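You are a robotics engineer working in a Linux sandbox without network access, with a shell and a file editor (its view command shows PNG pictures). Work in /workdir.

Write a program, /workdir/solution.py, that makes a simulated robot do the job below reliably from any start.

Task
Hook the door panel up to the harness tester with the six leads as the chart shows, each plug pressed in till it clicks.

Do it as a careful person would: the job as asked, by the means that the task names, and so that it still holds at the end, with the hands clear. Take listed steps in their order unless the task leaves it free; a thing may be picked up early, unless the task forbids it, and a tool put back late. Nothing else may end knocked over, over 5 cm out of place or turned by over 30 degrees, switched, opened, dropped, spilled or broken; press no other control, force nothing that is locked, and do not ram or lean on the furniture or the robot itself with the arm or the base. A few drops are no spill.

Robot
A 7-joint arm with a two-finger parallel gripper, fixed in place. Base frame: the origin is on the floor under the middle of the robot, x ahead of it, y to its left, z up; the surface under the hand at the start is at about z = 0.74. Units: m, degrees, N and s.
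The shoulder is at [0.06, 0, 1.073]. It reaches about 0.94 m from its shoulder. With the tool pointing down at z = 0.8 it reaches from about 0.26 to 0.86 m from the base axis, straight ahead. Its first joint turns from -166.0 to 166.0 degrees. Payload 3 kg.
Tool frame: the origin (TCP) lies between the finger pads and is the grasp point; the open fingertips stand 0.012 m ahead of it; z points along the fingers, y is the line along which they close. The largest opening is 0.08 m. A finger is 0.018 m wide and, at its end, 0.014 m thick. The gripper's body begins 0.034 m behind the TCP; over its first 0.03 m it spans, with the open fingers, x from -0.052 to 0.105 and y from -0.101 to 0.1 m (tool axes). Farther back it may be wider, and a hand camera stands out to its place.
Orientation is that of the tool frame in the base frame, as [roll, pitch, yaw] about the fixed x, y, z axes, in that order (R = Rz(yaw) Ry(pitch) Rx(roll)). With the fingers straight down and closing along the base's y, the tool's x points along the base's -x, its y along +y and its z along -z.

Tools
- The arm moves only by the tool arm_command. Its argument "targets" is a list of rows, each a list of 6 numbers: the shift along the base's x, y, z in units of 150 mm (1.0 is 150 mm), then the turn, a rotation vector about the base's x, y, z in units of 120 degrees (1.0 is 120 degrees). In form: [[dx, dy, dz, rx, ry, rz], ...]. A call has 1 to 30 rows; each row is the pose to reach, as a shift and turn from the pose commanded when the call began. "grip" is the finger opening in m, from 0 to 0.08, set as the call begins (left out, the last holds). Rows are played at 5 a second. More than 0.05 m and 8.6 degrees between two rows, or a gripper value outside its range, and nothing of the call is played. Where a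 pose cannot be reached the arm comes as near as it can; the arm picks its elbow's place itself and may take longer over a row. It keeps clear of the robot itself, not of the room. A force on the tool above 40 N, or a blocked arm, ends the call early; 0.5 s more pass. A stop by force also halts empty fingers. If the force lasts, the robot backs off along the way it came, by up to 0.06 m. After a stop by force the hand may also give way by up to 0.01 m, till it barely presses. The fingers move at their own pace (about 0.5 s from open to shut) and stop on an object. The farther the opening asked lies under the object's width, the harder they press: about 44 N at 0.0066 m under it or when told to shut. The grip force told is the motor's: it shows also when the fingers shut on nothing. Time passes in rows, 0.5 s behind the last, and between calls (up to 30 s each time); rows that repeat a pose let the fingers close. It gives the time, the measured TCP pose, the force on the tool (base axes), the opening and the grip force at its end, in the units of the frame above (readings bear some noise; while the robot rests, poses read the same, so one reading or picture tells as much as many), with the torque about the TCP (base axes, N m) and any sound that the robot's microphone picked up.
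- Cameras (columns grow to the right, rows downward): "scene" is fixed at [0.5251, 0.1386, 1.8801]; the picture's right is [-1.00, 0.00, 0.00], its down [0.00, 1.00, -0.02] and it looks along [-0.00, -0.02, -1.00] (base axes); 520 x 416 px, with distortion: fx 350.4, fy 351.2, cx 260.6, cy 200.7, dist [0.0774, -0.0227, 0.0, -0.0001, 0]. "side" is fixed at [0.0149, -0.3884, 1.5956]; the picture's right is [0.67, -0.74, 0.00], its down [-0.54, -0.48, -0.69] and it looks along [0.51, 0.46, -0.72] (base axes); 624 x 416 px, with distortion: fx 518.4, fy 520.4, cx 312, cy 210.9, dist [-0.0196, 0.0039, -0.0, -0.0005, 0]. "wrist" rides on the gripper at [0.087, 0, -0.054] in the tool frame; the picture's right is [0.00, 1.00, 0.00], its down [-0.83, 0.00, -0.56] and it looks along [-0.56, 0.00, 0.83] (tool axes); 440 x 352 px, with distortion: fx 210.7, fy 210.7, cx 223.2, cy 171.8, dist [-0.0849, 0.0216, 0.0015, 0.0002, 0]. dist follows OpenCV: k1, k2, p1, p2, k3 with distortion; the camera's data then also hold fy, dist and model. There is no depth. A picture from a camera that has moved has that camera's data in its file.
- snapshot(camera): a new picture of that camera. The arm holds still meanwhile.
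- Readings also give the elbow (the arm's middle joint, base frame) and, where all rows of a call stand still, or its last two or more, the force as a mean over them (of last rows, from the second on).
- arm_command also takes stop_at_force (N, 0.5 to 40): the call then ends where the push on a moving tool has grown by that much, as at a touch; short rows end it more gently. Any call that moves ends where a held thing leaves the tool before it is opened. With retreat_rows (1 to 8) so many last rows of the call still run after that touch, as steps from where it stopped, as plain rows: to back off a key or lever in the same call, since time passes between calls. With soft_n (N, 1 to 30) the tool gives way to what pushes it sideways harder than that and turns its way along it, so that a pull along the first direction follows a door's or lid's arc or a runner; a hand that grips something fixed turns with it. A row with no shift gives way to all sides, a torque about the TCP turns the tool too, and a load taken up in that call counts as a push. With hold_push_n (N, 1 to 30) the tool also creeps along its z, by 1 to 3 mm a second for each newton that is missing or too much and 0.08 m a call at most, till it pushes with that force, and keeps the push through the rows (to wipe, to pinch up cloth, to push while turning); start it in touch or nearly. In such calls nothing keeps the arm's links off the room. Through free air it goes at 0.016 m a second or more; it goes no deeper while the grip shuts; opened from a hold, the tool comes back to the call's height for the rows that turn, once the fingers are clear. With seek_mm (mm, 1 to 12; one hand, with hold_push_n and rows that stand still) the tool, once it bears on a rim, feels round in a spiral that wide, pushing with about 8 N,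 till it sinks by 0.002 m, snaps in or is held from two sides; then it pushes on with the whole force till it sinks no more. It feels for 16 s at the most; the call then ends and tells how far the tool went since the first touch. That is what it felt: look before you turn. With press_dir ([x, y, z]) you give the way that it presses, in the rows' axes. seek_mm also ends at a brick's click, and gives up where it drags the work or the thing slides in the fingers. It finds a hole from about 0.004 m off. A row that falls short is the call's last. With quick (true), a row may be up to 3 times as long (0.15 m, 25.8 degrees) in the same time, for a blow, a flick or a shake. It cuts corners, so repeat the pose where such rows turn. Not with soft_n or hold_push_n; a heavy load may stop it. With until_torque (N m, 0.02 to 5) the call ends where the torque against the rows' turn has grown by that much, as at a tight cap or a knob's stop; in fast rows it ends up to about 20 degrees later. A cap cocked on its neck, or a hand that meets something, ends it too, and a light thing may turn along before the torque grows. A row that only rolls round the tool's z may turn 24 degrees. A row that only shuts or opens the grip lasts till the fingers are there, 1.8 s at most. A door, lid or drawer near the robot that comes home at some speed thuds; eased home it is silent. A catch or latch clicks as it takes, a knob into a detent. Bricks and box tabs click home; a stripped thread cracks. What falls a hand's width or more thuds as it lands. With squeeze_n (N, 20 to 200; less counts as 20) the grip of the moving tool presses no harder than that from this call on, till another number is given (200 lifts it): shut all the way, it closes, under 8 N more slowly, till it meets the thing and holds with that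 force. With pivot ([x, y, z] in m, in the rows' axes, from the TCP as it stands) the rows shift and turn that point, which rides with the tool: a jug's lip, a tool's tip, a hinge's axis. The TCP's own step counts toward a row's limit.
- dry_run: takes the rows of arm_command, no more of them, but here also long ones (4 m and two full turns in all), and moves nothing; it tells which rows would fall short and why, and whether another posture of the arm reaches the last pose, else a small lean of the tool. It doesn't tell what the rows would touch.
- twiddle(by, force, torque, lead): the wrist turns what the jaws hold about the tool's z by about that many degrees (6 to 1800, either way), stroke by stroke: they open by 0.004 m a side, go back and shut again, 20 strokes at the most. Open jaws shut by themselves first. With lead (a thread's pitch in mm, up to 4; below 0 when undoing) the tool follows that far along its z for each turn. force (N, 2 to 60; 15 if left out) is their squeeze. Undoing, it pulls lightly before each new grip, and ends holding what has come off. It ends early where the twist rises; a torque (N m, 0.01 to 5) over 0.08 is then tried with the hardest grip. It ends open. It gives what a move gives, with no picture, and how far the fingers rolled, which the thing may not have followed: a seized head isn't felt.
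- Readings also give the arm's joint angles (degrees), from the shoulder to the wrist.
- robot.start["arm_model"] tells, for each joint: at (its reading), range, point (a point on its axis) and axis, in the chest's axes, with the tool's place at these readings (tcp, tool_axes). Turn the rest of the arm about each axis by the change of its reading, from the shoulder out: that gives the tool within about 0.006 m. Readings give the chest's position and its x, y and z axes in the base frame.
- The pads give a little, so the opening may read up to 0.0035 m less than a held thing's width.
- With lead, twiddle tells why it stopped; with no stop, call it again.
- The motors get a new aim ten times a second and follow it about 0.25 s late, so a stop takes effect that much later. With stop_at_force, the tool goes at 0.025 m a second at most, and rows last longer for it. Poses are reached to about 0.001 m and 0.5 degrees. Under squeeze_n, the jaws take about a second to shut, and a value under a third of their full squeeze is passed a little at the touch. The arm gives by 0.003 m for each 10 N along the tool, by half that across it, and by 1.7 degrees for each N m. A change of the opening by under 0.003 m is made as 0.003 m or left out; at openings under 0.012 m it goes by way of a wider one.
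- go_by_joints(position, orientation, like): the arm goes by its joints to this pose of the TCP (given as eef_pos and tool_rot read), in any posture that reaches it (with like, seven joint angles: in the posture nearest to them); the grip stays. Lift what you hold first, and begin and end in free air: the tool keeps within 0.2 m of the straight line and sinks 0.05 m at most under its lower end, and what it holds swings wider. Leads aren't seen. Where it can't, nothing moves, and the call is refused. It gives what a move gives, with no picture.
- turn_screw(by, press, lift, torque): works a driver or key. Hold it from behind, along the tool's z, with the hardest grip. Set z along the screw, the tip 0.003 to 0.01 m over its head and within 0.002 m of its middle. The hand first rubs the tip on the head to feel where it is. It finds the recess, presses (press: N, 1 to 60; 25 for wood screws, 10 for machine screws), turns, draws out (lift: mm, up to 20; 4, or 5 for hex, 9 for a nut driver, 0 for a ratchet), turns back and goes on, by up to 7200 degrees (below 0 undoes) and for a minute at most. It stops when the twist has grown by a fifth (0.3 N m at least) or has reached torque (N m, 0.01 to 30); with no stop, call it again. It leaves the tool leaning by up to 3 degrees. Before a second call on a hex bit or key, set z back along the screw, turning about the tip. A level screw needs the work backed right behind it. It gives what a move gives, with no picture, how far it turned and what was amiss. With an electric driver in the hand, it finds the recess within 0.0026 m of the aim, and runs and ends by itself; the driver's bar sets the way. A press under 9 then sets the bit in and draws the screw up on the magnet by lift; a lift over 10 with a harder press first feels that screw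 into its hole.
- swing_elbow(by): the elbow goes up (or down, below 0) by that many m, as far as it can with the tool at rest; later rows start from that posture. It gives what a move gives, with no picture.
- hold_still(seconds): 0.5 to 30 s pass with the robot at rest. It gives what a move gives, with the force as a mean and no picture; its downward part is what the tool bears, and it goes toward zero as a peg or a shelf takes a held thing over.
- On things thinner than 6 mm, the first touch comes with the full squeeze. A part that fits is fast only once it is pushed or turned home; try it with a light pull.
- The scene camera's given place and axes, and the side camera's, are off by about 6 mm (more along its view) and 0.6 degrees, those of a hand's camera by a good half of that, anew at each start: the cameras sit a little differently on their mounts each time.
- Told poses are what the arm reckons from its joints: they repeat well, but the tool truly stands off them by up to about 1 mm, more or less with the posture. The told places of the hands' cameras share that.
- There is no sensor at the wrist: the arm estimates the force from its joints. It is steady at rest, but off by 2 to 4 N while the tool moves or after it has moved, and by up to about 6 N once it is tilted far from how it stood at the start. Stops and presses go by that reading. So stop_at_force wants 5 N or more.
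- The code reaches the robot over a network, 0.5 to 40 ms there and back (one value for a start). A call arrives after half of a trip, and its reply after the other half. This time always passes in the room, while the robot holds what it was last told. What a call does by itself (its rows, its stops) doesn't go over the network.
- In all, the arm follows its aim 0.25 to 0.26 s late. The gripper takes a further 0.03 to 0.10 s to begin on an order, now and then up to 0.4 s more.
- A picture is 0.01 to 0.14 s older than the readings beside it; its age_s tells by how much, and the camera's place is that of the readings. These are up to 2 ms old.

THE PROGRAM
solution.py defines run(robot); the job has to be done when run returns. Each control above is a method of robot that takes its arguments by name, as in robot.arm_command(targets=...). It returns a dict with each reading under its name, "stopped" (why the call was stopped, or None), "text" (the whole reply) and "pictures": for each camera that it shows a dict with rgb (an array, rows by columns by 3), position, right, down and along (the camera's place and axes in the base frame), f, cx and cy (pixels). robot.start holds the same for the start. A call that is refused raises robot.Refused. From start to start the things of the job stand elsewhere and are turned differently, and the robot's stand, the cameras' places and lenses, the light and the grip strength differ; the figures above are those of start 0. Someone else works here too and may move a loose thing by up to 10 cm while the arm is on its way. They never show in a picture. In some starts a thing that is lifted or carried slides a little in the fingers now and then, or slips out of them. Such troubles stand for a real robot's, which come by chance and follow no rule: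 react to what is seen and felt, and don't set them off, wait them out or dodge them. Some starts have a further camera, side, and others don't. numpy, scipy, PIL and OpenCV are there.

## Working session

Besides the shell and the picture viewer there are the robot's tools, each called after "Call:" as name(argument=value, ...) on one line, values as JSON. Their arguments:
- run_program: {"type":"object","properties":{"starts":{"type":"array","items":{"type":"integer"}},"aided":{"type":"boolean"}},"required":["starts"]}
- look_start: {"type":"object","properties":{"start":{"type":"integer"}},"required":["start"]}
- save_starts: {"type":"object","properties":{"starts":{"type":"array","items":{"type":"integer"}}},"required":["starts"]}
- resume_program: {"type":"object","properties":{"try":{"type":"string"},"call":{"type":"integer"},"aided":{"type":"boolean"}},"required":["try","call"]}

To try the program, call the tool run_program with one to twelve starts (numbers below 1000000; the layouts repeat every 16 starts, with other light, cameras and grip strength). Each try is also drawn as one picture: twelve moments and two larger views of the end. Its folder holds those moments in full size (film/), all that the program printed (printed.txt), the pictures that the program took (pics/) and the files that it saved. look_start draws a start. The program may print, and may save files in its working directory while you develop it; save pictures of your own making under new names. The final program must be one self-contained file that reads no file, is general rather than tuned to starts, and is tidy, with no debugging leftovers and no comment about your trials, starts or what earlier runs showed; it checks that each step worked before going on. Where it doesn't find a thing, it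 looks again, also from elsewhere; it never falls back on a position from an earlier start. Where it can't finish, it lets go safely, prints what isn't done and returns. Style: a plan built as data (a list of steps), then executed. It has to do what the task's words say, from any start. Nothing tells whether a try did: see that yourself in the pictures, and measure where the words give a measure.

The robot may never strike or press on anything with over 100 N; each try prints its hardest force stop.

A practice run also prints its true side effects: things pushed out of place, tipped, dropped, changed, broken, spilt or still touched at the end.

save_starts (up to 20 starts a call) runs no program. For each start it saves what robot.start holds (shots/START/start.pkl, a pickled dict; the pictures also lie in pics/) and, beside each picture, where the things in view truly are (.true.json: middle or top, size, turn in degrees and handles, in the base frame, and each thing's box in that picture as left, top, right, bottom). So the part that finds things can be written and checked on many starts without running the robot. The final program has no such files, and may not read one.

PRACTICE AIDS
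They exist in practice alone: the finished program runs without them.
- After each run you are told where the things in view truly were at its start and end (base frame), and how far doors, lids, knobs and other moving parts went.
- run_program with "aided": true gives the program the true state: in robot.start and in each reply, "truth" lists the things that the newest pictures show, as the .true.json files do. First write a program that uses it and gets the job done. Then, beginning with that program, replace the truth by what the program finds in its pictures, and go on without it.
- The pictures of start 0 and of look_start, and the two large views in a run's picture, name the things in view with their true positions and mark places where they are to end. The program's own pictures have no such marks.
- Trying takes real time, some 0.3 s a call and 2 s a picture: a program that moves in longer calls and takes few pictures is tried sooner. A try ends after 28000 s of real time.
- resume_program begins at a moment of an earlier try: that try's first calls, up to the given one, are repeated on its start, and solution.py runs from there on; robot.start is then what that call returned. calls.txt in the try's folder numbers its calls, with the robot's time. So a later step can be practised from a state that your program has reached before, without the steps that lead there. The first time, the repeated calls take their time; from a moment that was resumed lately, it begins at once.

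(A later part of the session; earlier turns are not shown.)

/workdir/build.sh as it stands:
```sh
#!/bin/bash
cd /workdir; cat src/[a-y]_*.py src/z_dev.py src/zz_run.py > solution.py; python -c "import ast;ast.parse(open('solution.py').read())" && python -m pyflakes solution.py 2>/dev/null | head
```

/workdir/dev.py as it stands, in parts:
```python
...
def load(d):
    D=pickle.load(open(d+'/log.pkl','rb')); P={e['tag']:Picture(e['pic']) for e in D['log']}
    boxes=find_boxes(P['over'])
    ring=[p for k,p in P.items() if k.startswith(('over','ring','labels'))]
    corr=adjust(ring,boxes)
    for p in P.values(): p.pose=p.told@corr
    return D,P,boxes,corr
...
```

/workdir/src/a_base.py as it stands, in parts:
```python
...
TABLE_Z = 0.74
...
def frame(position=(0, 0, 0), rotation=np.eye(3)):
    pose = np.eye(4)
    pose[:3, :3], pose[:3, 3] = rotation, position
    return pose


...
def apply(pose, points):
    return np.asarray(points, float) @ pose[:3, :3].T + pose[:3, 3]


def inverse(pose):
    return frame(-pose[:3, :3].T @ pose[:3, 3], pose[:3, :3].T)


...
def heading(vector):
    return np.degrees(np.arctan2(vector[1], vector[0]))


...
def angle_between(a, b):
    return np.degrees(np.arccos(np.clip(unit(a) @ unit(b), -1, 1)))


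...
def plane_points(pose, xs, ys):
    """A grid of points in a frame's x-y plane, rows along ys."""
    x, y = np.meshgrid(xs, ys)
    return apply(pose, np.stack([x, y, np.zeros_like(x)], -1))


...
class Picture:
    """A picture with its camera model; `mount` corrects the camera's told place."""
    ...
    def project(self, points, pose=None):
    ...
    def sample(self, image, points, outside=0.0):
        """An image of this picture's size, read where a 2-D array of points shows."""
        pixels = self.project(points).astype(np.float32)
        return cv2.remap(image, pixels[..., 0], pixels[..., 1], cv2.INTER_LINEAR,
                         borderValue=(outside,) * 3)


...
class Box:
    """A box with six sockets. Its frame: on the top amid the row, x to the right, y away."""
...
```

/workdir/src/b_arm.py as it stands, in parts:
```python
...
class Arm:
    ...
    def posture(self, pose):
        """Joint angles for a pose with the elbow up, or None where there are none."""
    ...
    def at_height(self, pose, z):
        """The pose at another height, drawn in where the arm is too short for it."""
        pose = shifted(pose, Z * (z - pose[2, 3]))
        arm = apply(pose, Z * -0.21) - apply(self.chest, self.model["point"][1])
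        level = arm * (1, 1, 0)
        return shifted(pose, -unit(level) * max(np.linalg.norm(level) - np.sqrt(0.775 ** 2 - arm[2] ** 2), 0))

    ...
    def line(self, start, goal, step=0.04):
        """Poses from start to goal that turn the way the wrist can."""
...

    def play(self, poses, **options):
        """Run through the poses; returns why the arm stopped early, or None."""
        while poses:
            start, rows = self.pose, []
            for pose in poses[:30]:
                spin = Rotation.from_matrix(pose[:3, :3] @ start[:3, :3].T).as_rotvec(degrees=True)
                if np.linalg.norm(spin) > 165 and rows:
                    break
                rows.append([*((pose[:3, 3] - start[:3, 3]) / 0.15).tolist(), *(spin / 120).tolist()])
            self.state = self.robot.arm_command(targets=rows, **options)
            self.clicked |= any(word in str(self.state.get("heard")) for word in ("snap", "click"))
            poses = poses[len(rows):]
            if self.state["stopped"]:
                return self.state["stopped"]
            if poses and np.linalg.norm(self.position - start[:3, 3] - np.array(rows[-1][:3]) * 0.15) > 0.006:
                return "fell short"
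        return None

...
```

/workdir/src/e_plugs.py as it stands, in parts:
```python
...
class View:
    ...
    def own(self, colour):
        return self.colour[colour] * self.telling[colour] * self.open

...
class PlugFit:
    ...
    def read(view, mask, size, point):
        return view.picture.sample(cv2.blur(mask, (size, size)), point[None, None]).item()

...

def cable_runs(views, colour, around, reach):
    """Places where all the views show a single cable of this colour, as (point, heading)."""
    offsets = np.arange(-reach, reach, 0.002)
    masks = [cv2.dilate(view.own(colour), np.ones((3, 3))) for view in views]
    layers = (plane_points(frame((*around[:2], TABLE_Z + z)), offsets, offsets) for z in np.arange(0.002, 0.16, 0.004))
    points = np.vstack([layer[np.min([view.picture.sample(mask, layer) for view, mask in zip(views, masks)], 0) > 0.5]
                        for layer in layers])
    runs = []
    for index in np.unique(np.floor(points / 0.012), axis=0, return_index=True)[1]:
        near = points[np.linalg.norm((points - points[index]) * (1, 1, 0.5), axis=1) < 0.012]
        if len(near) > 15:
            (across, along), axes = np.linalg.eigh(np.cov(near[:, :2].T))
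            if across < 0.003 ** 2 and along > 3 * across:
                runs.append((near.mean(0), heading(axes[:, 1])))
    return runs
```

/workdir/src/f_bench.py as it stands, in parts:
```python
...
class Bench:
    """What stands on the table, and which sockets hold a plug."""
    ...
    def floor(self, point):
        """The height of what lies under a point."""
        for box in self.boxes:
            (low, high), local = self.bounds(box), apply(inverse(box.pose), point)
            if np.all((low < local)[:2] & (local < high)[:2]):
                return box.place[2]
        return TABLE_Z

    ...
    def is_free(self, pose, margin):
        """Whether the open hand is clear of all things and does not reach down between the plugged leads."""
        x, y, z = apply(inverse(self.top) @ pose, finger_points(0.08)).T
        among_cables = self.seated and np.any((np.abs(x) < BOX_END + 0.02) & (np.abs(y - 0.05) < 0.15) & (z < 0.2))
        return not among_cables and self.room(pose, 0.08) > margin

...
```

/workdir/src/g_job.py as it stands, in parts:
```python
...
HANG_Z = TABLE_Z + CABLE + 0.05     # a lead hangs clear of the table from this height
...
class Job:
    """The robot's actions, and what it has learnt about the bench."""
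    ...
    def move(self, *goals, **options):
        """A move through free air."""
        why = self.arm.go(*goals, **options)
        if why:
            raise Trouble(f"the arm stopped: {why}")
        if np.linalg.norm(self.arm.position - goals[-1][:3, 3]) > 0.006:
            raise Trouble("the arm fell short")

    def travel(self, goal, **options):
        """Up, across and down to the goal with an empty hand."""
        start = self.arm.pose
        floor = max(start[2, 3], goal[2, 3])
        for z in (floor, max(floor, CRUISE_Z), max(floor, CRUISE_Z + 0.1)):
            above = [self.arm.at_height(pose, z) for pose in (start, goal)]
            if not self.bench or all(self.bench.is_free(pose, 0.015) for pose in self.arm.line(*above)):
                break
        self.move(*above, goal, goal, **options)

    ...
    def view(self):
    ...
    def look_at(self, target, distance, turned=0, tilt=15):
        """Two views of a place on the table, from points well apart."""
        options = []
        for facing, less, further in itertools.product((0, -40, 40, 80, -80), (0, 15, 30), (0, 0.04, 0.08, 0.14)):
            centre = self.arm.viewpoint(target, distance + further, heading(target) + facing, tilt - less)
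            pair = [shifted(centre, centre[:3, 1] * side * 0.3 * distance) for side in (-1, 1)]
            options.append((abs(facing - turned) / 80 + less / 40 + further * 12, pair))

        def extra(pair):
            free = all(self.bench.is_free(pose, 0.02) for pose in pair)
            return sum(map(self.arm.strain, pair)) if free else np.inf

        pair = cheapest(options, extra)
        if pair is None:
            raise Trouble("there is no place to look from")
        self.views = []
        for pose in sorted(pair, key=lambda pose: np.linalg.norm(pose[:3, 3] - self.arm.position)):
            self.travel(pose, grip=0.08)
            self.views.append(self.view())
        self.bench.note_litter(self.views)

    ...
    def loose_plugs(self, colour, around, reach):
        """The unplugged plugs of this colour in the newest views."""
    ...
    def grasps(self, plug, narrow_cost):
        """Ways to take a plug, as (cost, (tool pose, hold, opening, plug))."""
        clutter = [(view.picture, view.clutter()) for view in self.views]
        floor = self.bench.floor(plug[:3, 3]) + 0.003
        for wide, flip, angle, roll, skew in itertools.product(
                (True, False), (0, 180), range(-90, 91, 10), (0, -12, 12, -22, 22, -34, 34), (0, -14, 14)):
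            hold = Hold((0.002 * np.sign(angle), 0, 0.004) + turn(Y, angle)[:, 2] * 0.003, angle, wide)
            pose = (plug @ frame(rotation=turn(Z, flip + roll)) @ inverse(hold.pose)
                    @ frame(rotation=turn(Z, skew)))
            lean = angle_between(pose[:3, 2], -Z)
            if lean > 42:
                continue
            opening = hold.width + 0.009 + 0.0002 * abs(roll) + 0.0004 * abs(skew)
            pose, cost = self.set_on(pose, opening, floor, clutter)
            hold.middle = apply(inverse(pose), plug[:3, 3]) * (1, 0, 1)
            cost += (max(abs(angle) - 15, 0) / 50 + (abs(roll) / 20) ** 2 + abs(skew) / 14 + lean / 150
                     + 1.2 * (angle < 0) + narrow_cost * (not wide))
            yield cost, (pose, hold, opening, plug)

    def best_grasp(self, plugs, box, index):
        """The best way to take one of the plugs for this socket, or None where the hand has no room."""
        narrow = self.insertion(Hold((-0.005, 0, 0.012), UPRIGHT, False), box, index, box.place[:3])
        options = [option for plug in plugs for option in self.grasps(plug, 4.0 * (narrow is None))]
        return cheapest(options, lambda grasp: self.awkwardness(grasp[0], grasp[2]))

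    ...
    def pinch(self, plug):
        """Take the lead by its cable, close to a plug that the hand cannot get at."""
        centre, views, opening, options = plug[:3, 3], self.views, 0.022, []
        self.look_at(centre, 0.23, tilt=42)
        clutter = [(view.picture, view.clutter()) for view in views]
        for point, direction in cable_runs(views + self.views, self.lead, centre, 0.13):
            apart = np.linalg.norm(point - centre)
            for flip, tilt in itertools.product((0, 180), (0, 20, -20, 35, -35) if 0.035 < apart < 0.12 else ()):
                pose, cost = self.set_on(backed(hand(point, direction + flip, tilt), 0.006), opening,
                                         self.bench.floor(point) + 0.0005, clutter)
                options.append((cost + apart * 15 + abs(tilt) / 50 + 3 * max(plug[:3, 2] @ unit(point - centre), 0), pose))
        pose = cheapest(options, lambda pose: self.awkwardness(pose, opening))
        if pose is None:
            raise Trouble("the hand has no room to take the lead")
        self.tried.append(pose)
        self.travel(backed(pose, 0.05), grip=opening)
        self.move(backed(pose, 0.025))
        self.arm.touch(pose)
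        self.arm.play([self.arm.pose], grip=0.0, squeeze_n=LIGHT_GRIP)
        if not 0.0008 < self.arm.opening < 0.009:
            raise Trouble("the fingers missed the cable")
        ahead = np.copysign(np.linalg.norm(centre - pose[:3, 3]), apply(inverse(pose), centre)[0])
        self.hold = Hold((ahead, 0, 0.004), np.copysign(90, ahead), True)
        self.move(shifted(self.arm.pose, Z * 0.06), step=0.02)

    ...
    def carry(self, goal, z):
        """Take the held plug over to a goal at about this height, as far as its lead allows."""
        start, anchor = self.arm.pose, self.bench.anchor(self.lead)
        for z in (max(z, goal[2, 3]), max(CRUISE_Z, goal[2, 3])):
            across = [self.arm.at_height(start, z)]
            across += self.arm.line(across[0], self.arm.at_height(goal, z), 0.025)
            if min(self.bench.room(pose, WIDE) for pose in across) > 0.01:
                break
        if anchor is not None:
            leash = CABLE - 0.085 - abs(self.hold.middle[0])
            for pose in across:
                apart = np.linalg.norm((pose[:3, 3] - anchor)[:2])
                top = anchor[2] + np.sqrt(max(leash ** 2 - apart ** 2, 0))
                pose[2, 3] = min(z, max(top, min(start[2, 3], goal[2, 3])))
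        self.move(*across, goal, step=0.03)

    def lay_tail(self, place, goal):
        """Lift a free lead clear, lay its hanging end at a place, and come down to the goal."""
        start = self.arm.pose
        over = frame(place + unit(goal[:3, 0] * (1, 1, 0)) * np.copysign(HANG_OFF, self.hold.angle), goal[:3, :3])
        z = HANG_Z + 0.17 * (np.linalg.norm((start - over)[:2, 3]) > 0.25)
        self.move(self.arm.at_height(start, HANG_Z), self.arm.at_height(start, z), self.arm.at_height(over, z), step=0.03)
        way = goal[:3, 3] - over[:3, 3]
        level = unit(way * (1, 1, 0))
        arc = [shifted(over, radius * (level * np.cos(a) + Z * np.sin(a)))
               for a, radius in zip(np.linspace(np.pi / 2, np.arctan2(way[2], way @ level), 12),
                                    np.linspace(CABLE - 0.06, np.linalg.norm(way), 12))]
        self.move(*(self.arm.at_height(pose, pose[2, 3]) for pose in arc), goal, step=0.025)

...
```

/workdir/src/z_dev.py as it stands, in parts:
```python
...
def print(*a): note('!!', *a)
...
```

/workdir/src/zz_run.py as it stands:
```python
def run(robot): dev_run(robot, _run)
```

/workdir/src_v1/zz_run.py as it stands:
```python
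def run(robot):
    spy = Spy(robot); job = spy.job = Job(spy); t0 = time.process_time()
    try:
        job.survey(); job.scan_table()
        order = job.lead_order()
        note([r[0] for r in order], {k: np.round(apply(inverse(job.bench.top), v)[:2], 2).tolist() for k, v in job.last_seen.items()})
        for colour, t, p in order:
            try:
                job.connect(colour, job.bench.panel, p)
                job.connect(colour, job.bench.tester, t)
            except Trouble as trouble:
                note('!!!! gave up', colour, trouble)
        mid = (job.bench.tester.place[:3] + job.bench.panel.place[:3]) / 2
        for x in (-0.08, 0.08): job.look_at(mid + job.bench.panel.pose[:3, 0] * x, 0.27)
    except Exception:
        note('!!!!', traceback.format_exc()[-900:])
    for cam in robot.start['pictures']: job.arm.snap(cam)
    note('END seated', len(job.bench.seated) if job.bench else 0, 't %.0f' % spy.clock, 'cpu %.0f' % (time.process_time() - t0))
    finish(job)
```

View /workdir/v/show.png

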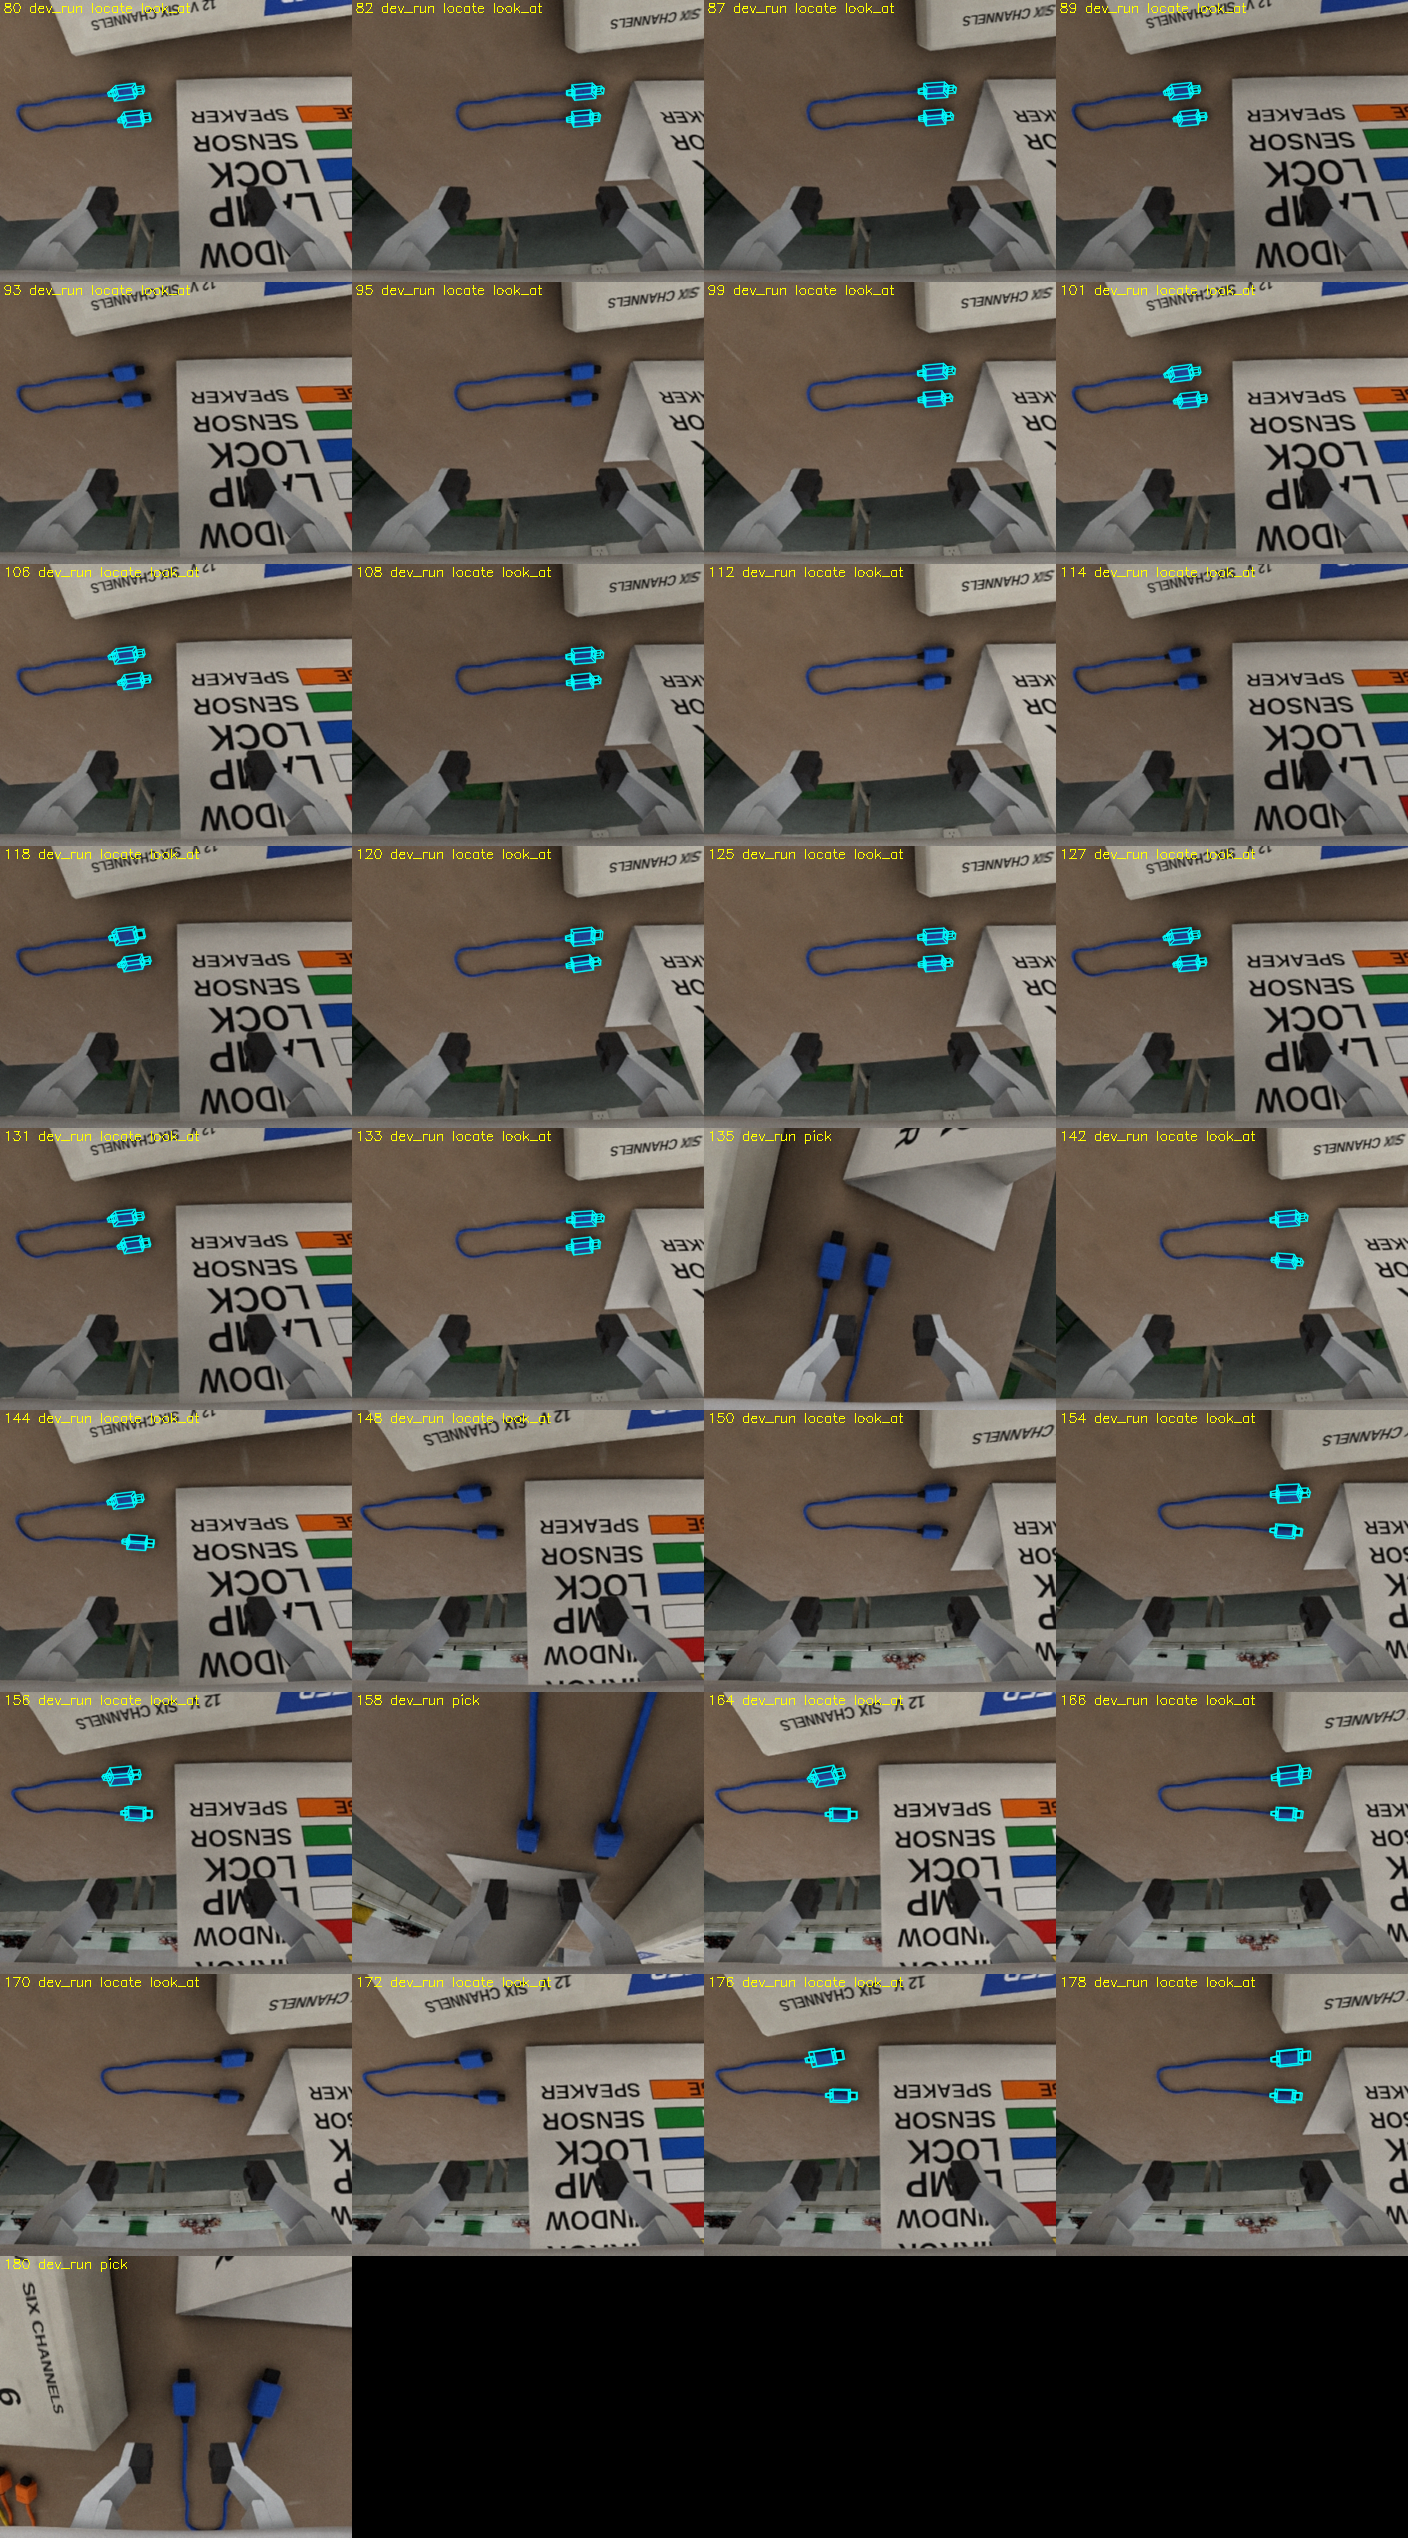

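```bash
cd /workdir && python - <<'EOF'
p='/workdir/src/b_arm.py'; s=open(p).read()
s=s.replace('''    def play(self, poses, **options):''','''    def across(self, start, goal, z, step):
        """Poses from above start to above goal at this height, all within reach."""
        first = self.at_height(start, z)
        return [first] + [self.at_height(pose, z) for pose in self.line(first, self.at_height(goal, z), step)]

    def play(self, poses, **options):''')
open(p,'w').write(s)
p='/workdir/src/g_job.py'; s=open(p).read()
s=s.replace('''            above = [self.arm.at_height(pose, z) for pose in (start, goal)]
            if not self.bench or all(self.bench.is_free(pose, 0.015) for pose in self.arm.line(*above)):
''','''            above = self.arm.across(start, goal, z, 0.035)
            if not self.bench or all(self.bench.is_free(pose, 0.015) for pose in above[1:]):
''')
s=s.replace('''            across = [self.arm.at_height(start, z)]
            across += self.arm.line(across[0], self.arm.at_height(goal, z), 0.025)
''','''            across = self.arm.across(start, goal, z, 0.025)
''')
s=s.replace("self.move(self.arm.at_height(start, HANG_Z), self.arm.at_height(start, z), self.arm.at_height(over, z), step=0.03)",
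"self.move(self.arm.at_height(start, HANG_Z), *self.arm.across(start, over, z, 0.027), step=0.03)")
s=s.replace('''        for facing, less, further in itertools.product((0, -40, 40, 80, -80), (0, 15, 30), (0, 0.04, 0.08, 0.14)):
''','''        for facing, less, further in itertools.product((0, -40, 40, 80, -80), range(0, tilt + 16, 15),
                                                       (0, 0.04, 0.08, 0.14)):
''')
s=s.replace("self.look_at(centre, 0.23, tilt=42)","self.look_at(centre, 0.23, tilt=45)")
s=s.replace('''                     + 1.2 * (angle < 0) + narrow_cost * (not wide))
            yield cost, (pose, hold, opening, plug)
''','''                     + 1.2 * (angle < 0) + narrow_cost * (not wide) + 250 * max(hold.middle[2] - 0.0135, 0))
            if hold.middle[2] < 0.0175:
                yield cost, (pose, hold, opening, plug)
''')
open(p,'w').write(s)
p='/workdir/src/e_plugs.py'; s=open(p).read()
a=s.index('def cable_runs(')
s=s[:a]+'''def cable_runs(views, colour, around, reach):
    """Places where the views show a single cable of this colour, as low as they allow, as (point, heading)."""
    offsets, points = np.arange(-reach, reach, 0.002), np.zeros((0, 3))
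    masks = [cv2.dilate(view.own(colour), np.ones((3, 3))) for view in views]
    for z in np.arange(0.002, 0.16, 0.004):
        layer = plane_points(frame((*around[:2], TABLE_Z + z)), offsets, offsets)
        found = layer[np.min([view.picture.sample(mask, layer) for view, mask in zip(views, masks)], 0) > 0.5]
        for pixel in np.rint(views[0].picture.project(found)).astype(int).tolist():
            cv2.circle(masks[0], pixel, 2, 0.0, -1)
        points = np.vstack([points, found])
    runs = []
    for index in np.unique(np.floor(points / 0.012), axis=0, return_index=True)[1]:
        near = points[np.linalg.norm((points - points[index]) * (1, 1, 0.5), axis=1) < 0.012]
        if len(near) > 12:
            (across, along), axes = np.linalg.eigh(np.cov(near[:, :2].T))
            if across < 0.003 ** 2 and along > 3 * across:
                runs.append((near.mean(0), heading(axes[:, 1])))
    return runs
'''
open(p,'w').write(s)
EOF
cat >> dev.py <<'EOF'
class Fake:
    def __init__(s): s.start=pickle.load(open(sorted(glob.glob('/workdir/shots/*/start.pkl'))[0],'rb'))
def offline(rundir,call,start=None):
    """A Job as it stood at a logged call (views = the two newest look pictures)."""
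    D=pickle.load(open('/workdir/runs/%s/log.pkl'%rundir,'rb')); f=Fake()
    k=int(rundir.split('start')[1])
    for cand in (k,k%16):
        if glob.glob('/workdir/shots/%d/start.pkl'%cand): f.start=pickle.load(open('/workdir/shots/%d/start.pkl'%cand,'rb')); break
    job=Job(f); job.arm.correction,job.balance,job.wiring=D['corr'],D['balance'],D['wiring']
    b=job.bench=Bench(Box('tester',*D['bench'][0]),Box('panel',*D['bench'][1]),D['bench'][2])
    e=[e for e in D['log'] if e['kind']=='state' and e['n']<=call][-1]
    for box,face,place in zip(b.boxes,D['faces'],e['places']): box.face,box.place=face,place
    b.seated={(getattr(b,k[0]),k[1]):v for k,v in e['seated'].items()}
    job.last_seen=dict(e['last_seen']); b.litter={k:np.float32(v) for k,v in e['litter'].items()}; job.lead=e['tag'][0]
    job.views=[]
    for e in [e for e in D['log'] if e['kind']=='pic' and e['n']<=call and 'look_at' in e['stack']][-2:]:
        job.arm.state=dict([m for m in D['log'] if m['kind']=='move' and m['n']<e['n']][-1]['r'])
        job.snap=lambda: Picture(e['pic'],D['corr']); job.views.append(job.view())
    job.arm.state=dict([m for m in D['log'] if m['kind']=='move' and m['n']<=call][-1]['r'])
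    return job,D
EOF
ls shots; cat > t_pinch.py <<'EOF'
from dev import *
job,D=offline(sys.argv[1],int(sys.argv[2]))
plugs=job.loose_plugs(job.lead,job.last_seen[job.lead],0.15); T=inverse(job.bench.top)
g=job.best_grasp(plugs,job.bench.panel,1)
if g: print('grasp',(T@g[0])[:3,3],g[1].middle,g[1].angle,g[2],angle_between(g[0][:3,2],-Z))
t=time.time(); runs=cable_runs(job.views,job.lead,plugs[0][:3,3],0.13); print(len(runs),time.time()-t)
for p,h in runs: print(apply(T,p),round(h))
job.look_at=lambda *a,**k: None
def trav(p,**k): print('pinch pose',(T@p@frame(Z*0.05))[:3,3],angle_between(p[:3,2],-Z),job.arm.posture(p)); sys.exit()
job.travel=trav; job.pinch(plugs[0])
EOF
python t_pinch.py 016_start10 82
```

```text
0
1
10
11
12
13
14
15
2
3
4
5
6
7
8
9
grasp [0.1433 0.2564 0.0223] [-0.003  -0.      0.0147] 50 0.0296 40.00000000000001
28 0.056715965270996094
[0.2652 0.2561 0.0141] -172
[0.2656 0.2531 0.0238] 160
[0.2479 0.2579 0.002 ] 97
[0.2386 0.2569 0.002 ] 89
[0.2619 0.2586 0.0059] 78
[0.25   0.2582 0.002 ] 97
[0.2386 0.2569 0.002 ] 89
[0.2274 0.2569 0.002 ] 86
[0.2131 0.2573 0.002 ] 86
[0.2024 0.2577 0.002 ] 84
[0.19   0.2583 0.002 ] 84
[0.1783 0.2586 0.002 ] 84
[0.1684 0.259  0.002 ] 84
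[0.2635 0.2965 0.0082] -160
[0.2608 0.2979 0.0049] 66
[0.261  0.2975 0.006 ] 58
[0.2586 0.2983 0.0042] 73
[0.2482 0.2999 0.002 ] 81
[0.2356 0.3006 0.002 ] 87
[0.2245 0.3003 0.002 ] 90
[0.2121 0.2998 0.002 ] 91
[0.2004 0.2992 0.002 ] 90
[0.1888 0.299  0.002 ] 85
[0.176  0.2996 0.002 ] 84
[0.1661 0.2997 0.002 ] 90
[0.1782 0.2995 0.002 ] 83
[0.176  0.2996 0.002 ] 84
[0.1661 0.2997 0.002 ] 90
pinch pose [0.2131 0.2573 0.0125] 0.0 [ -14.2657   61.501    -0.0648   61.7834    0.0757   56.7169 -100.2214]
```

```bash
cd /workdir && ./build.sh
```

```text
(no output)
```

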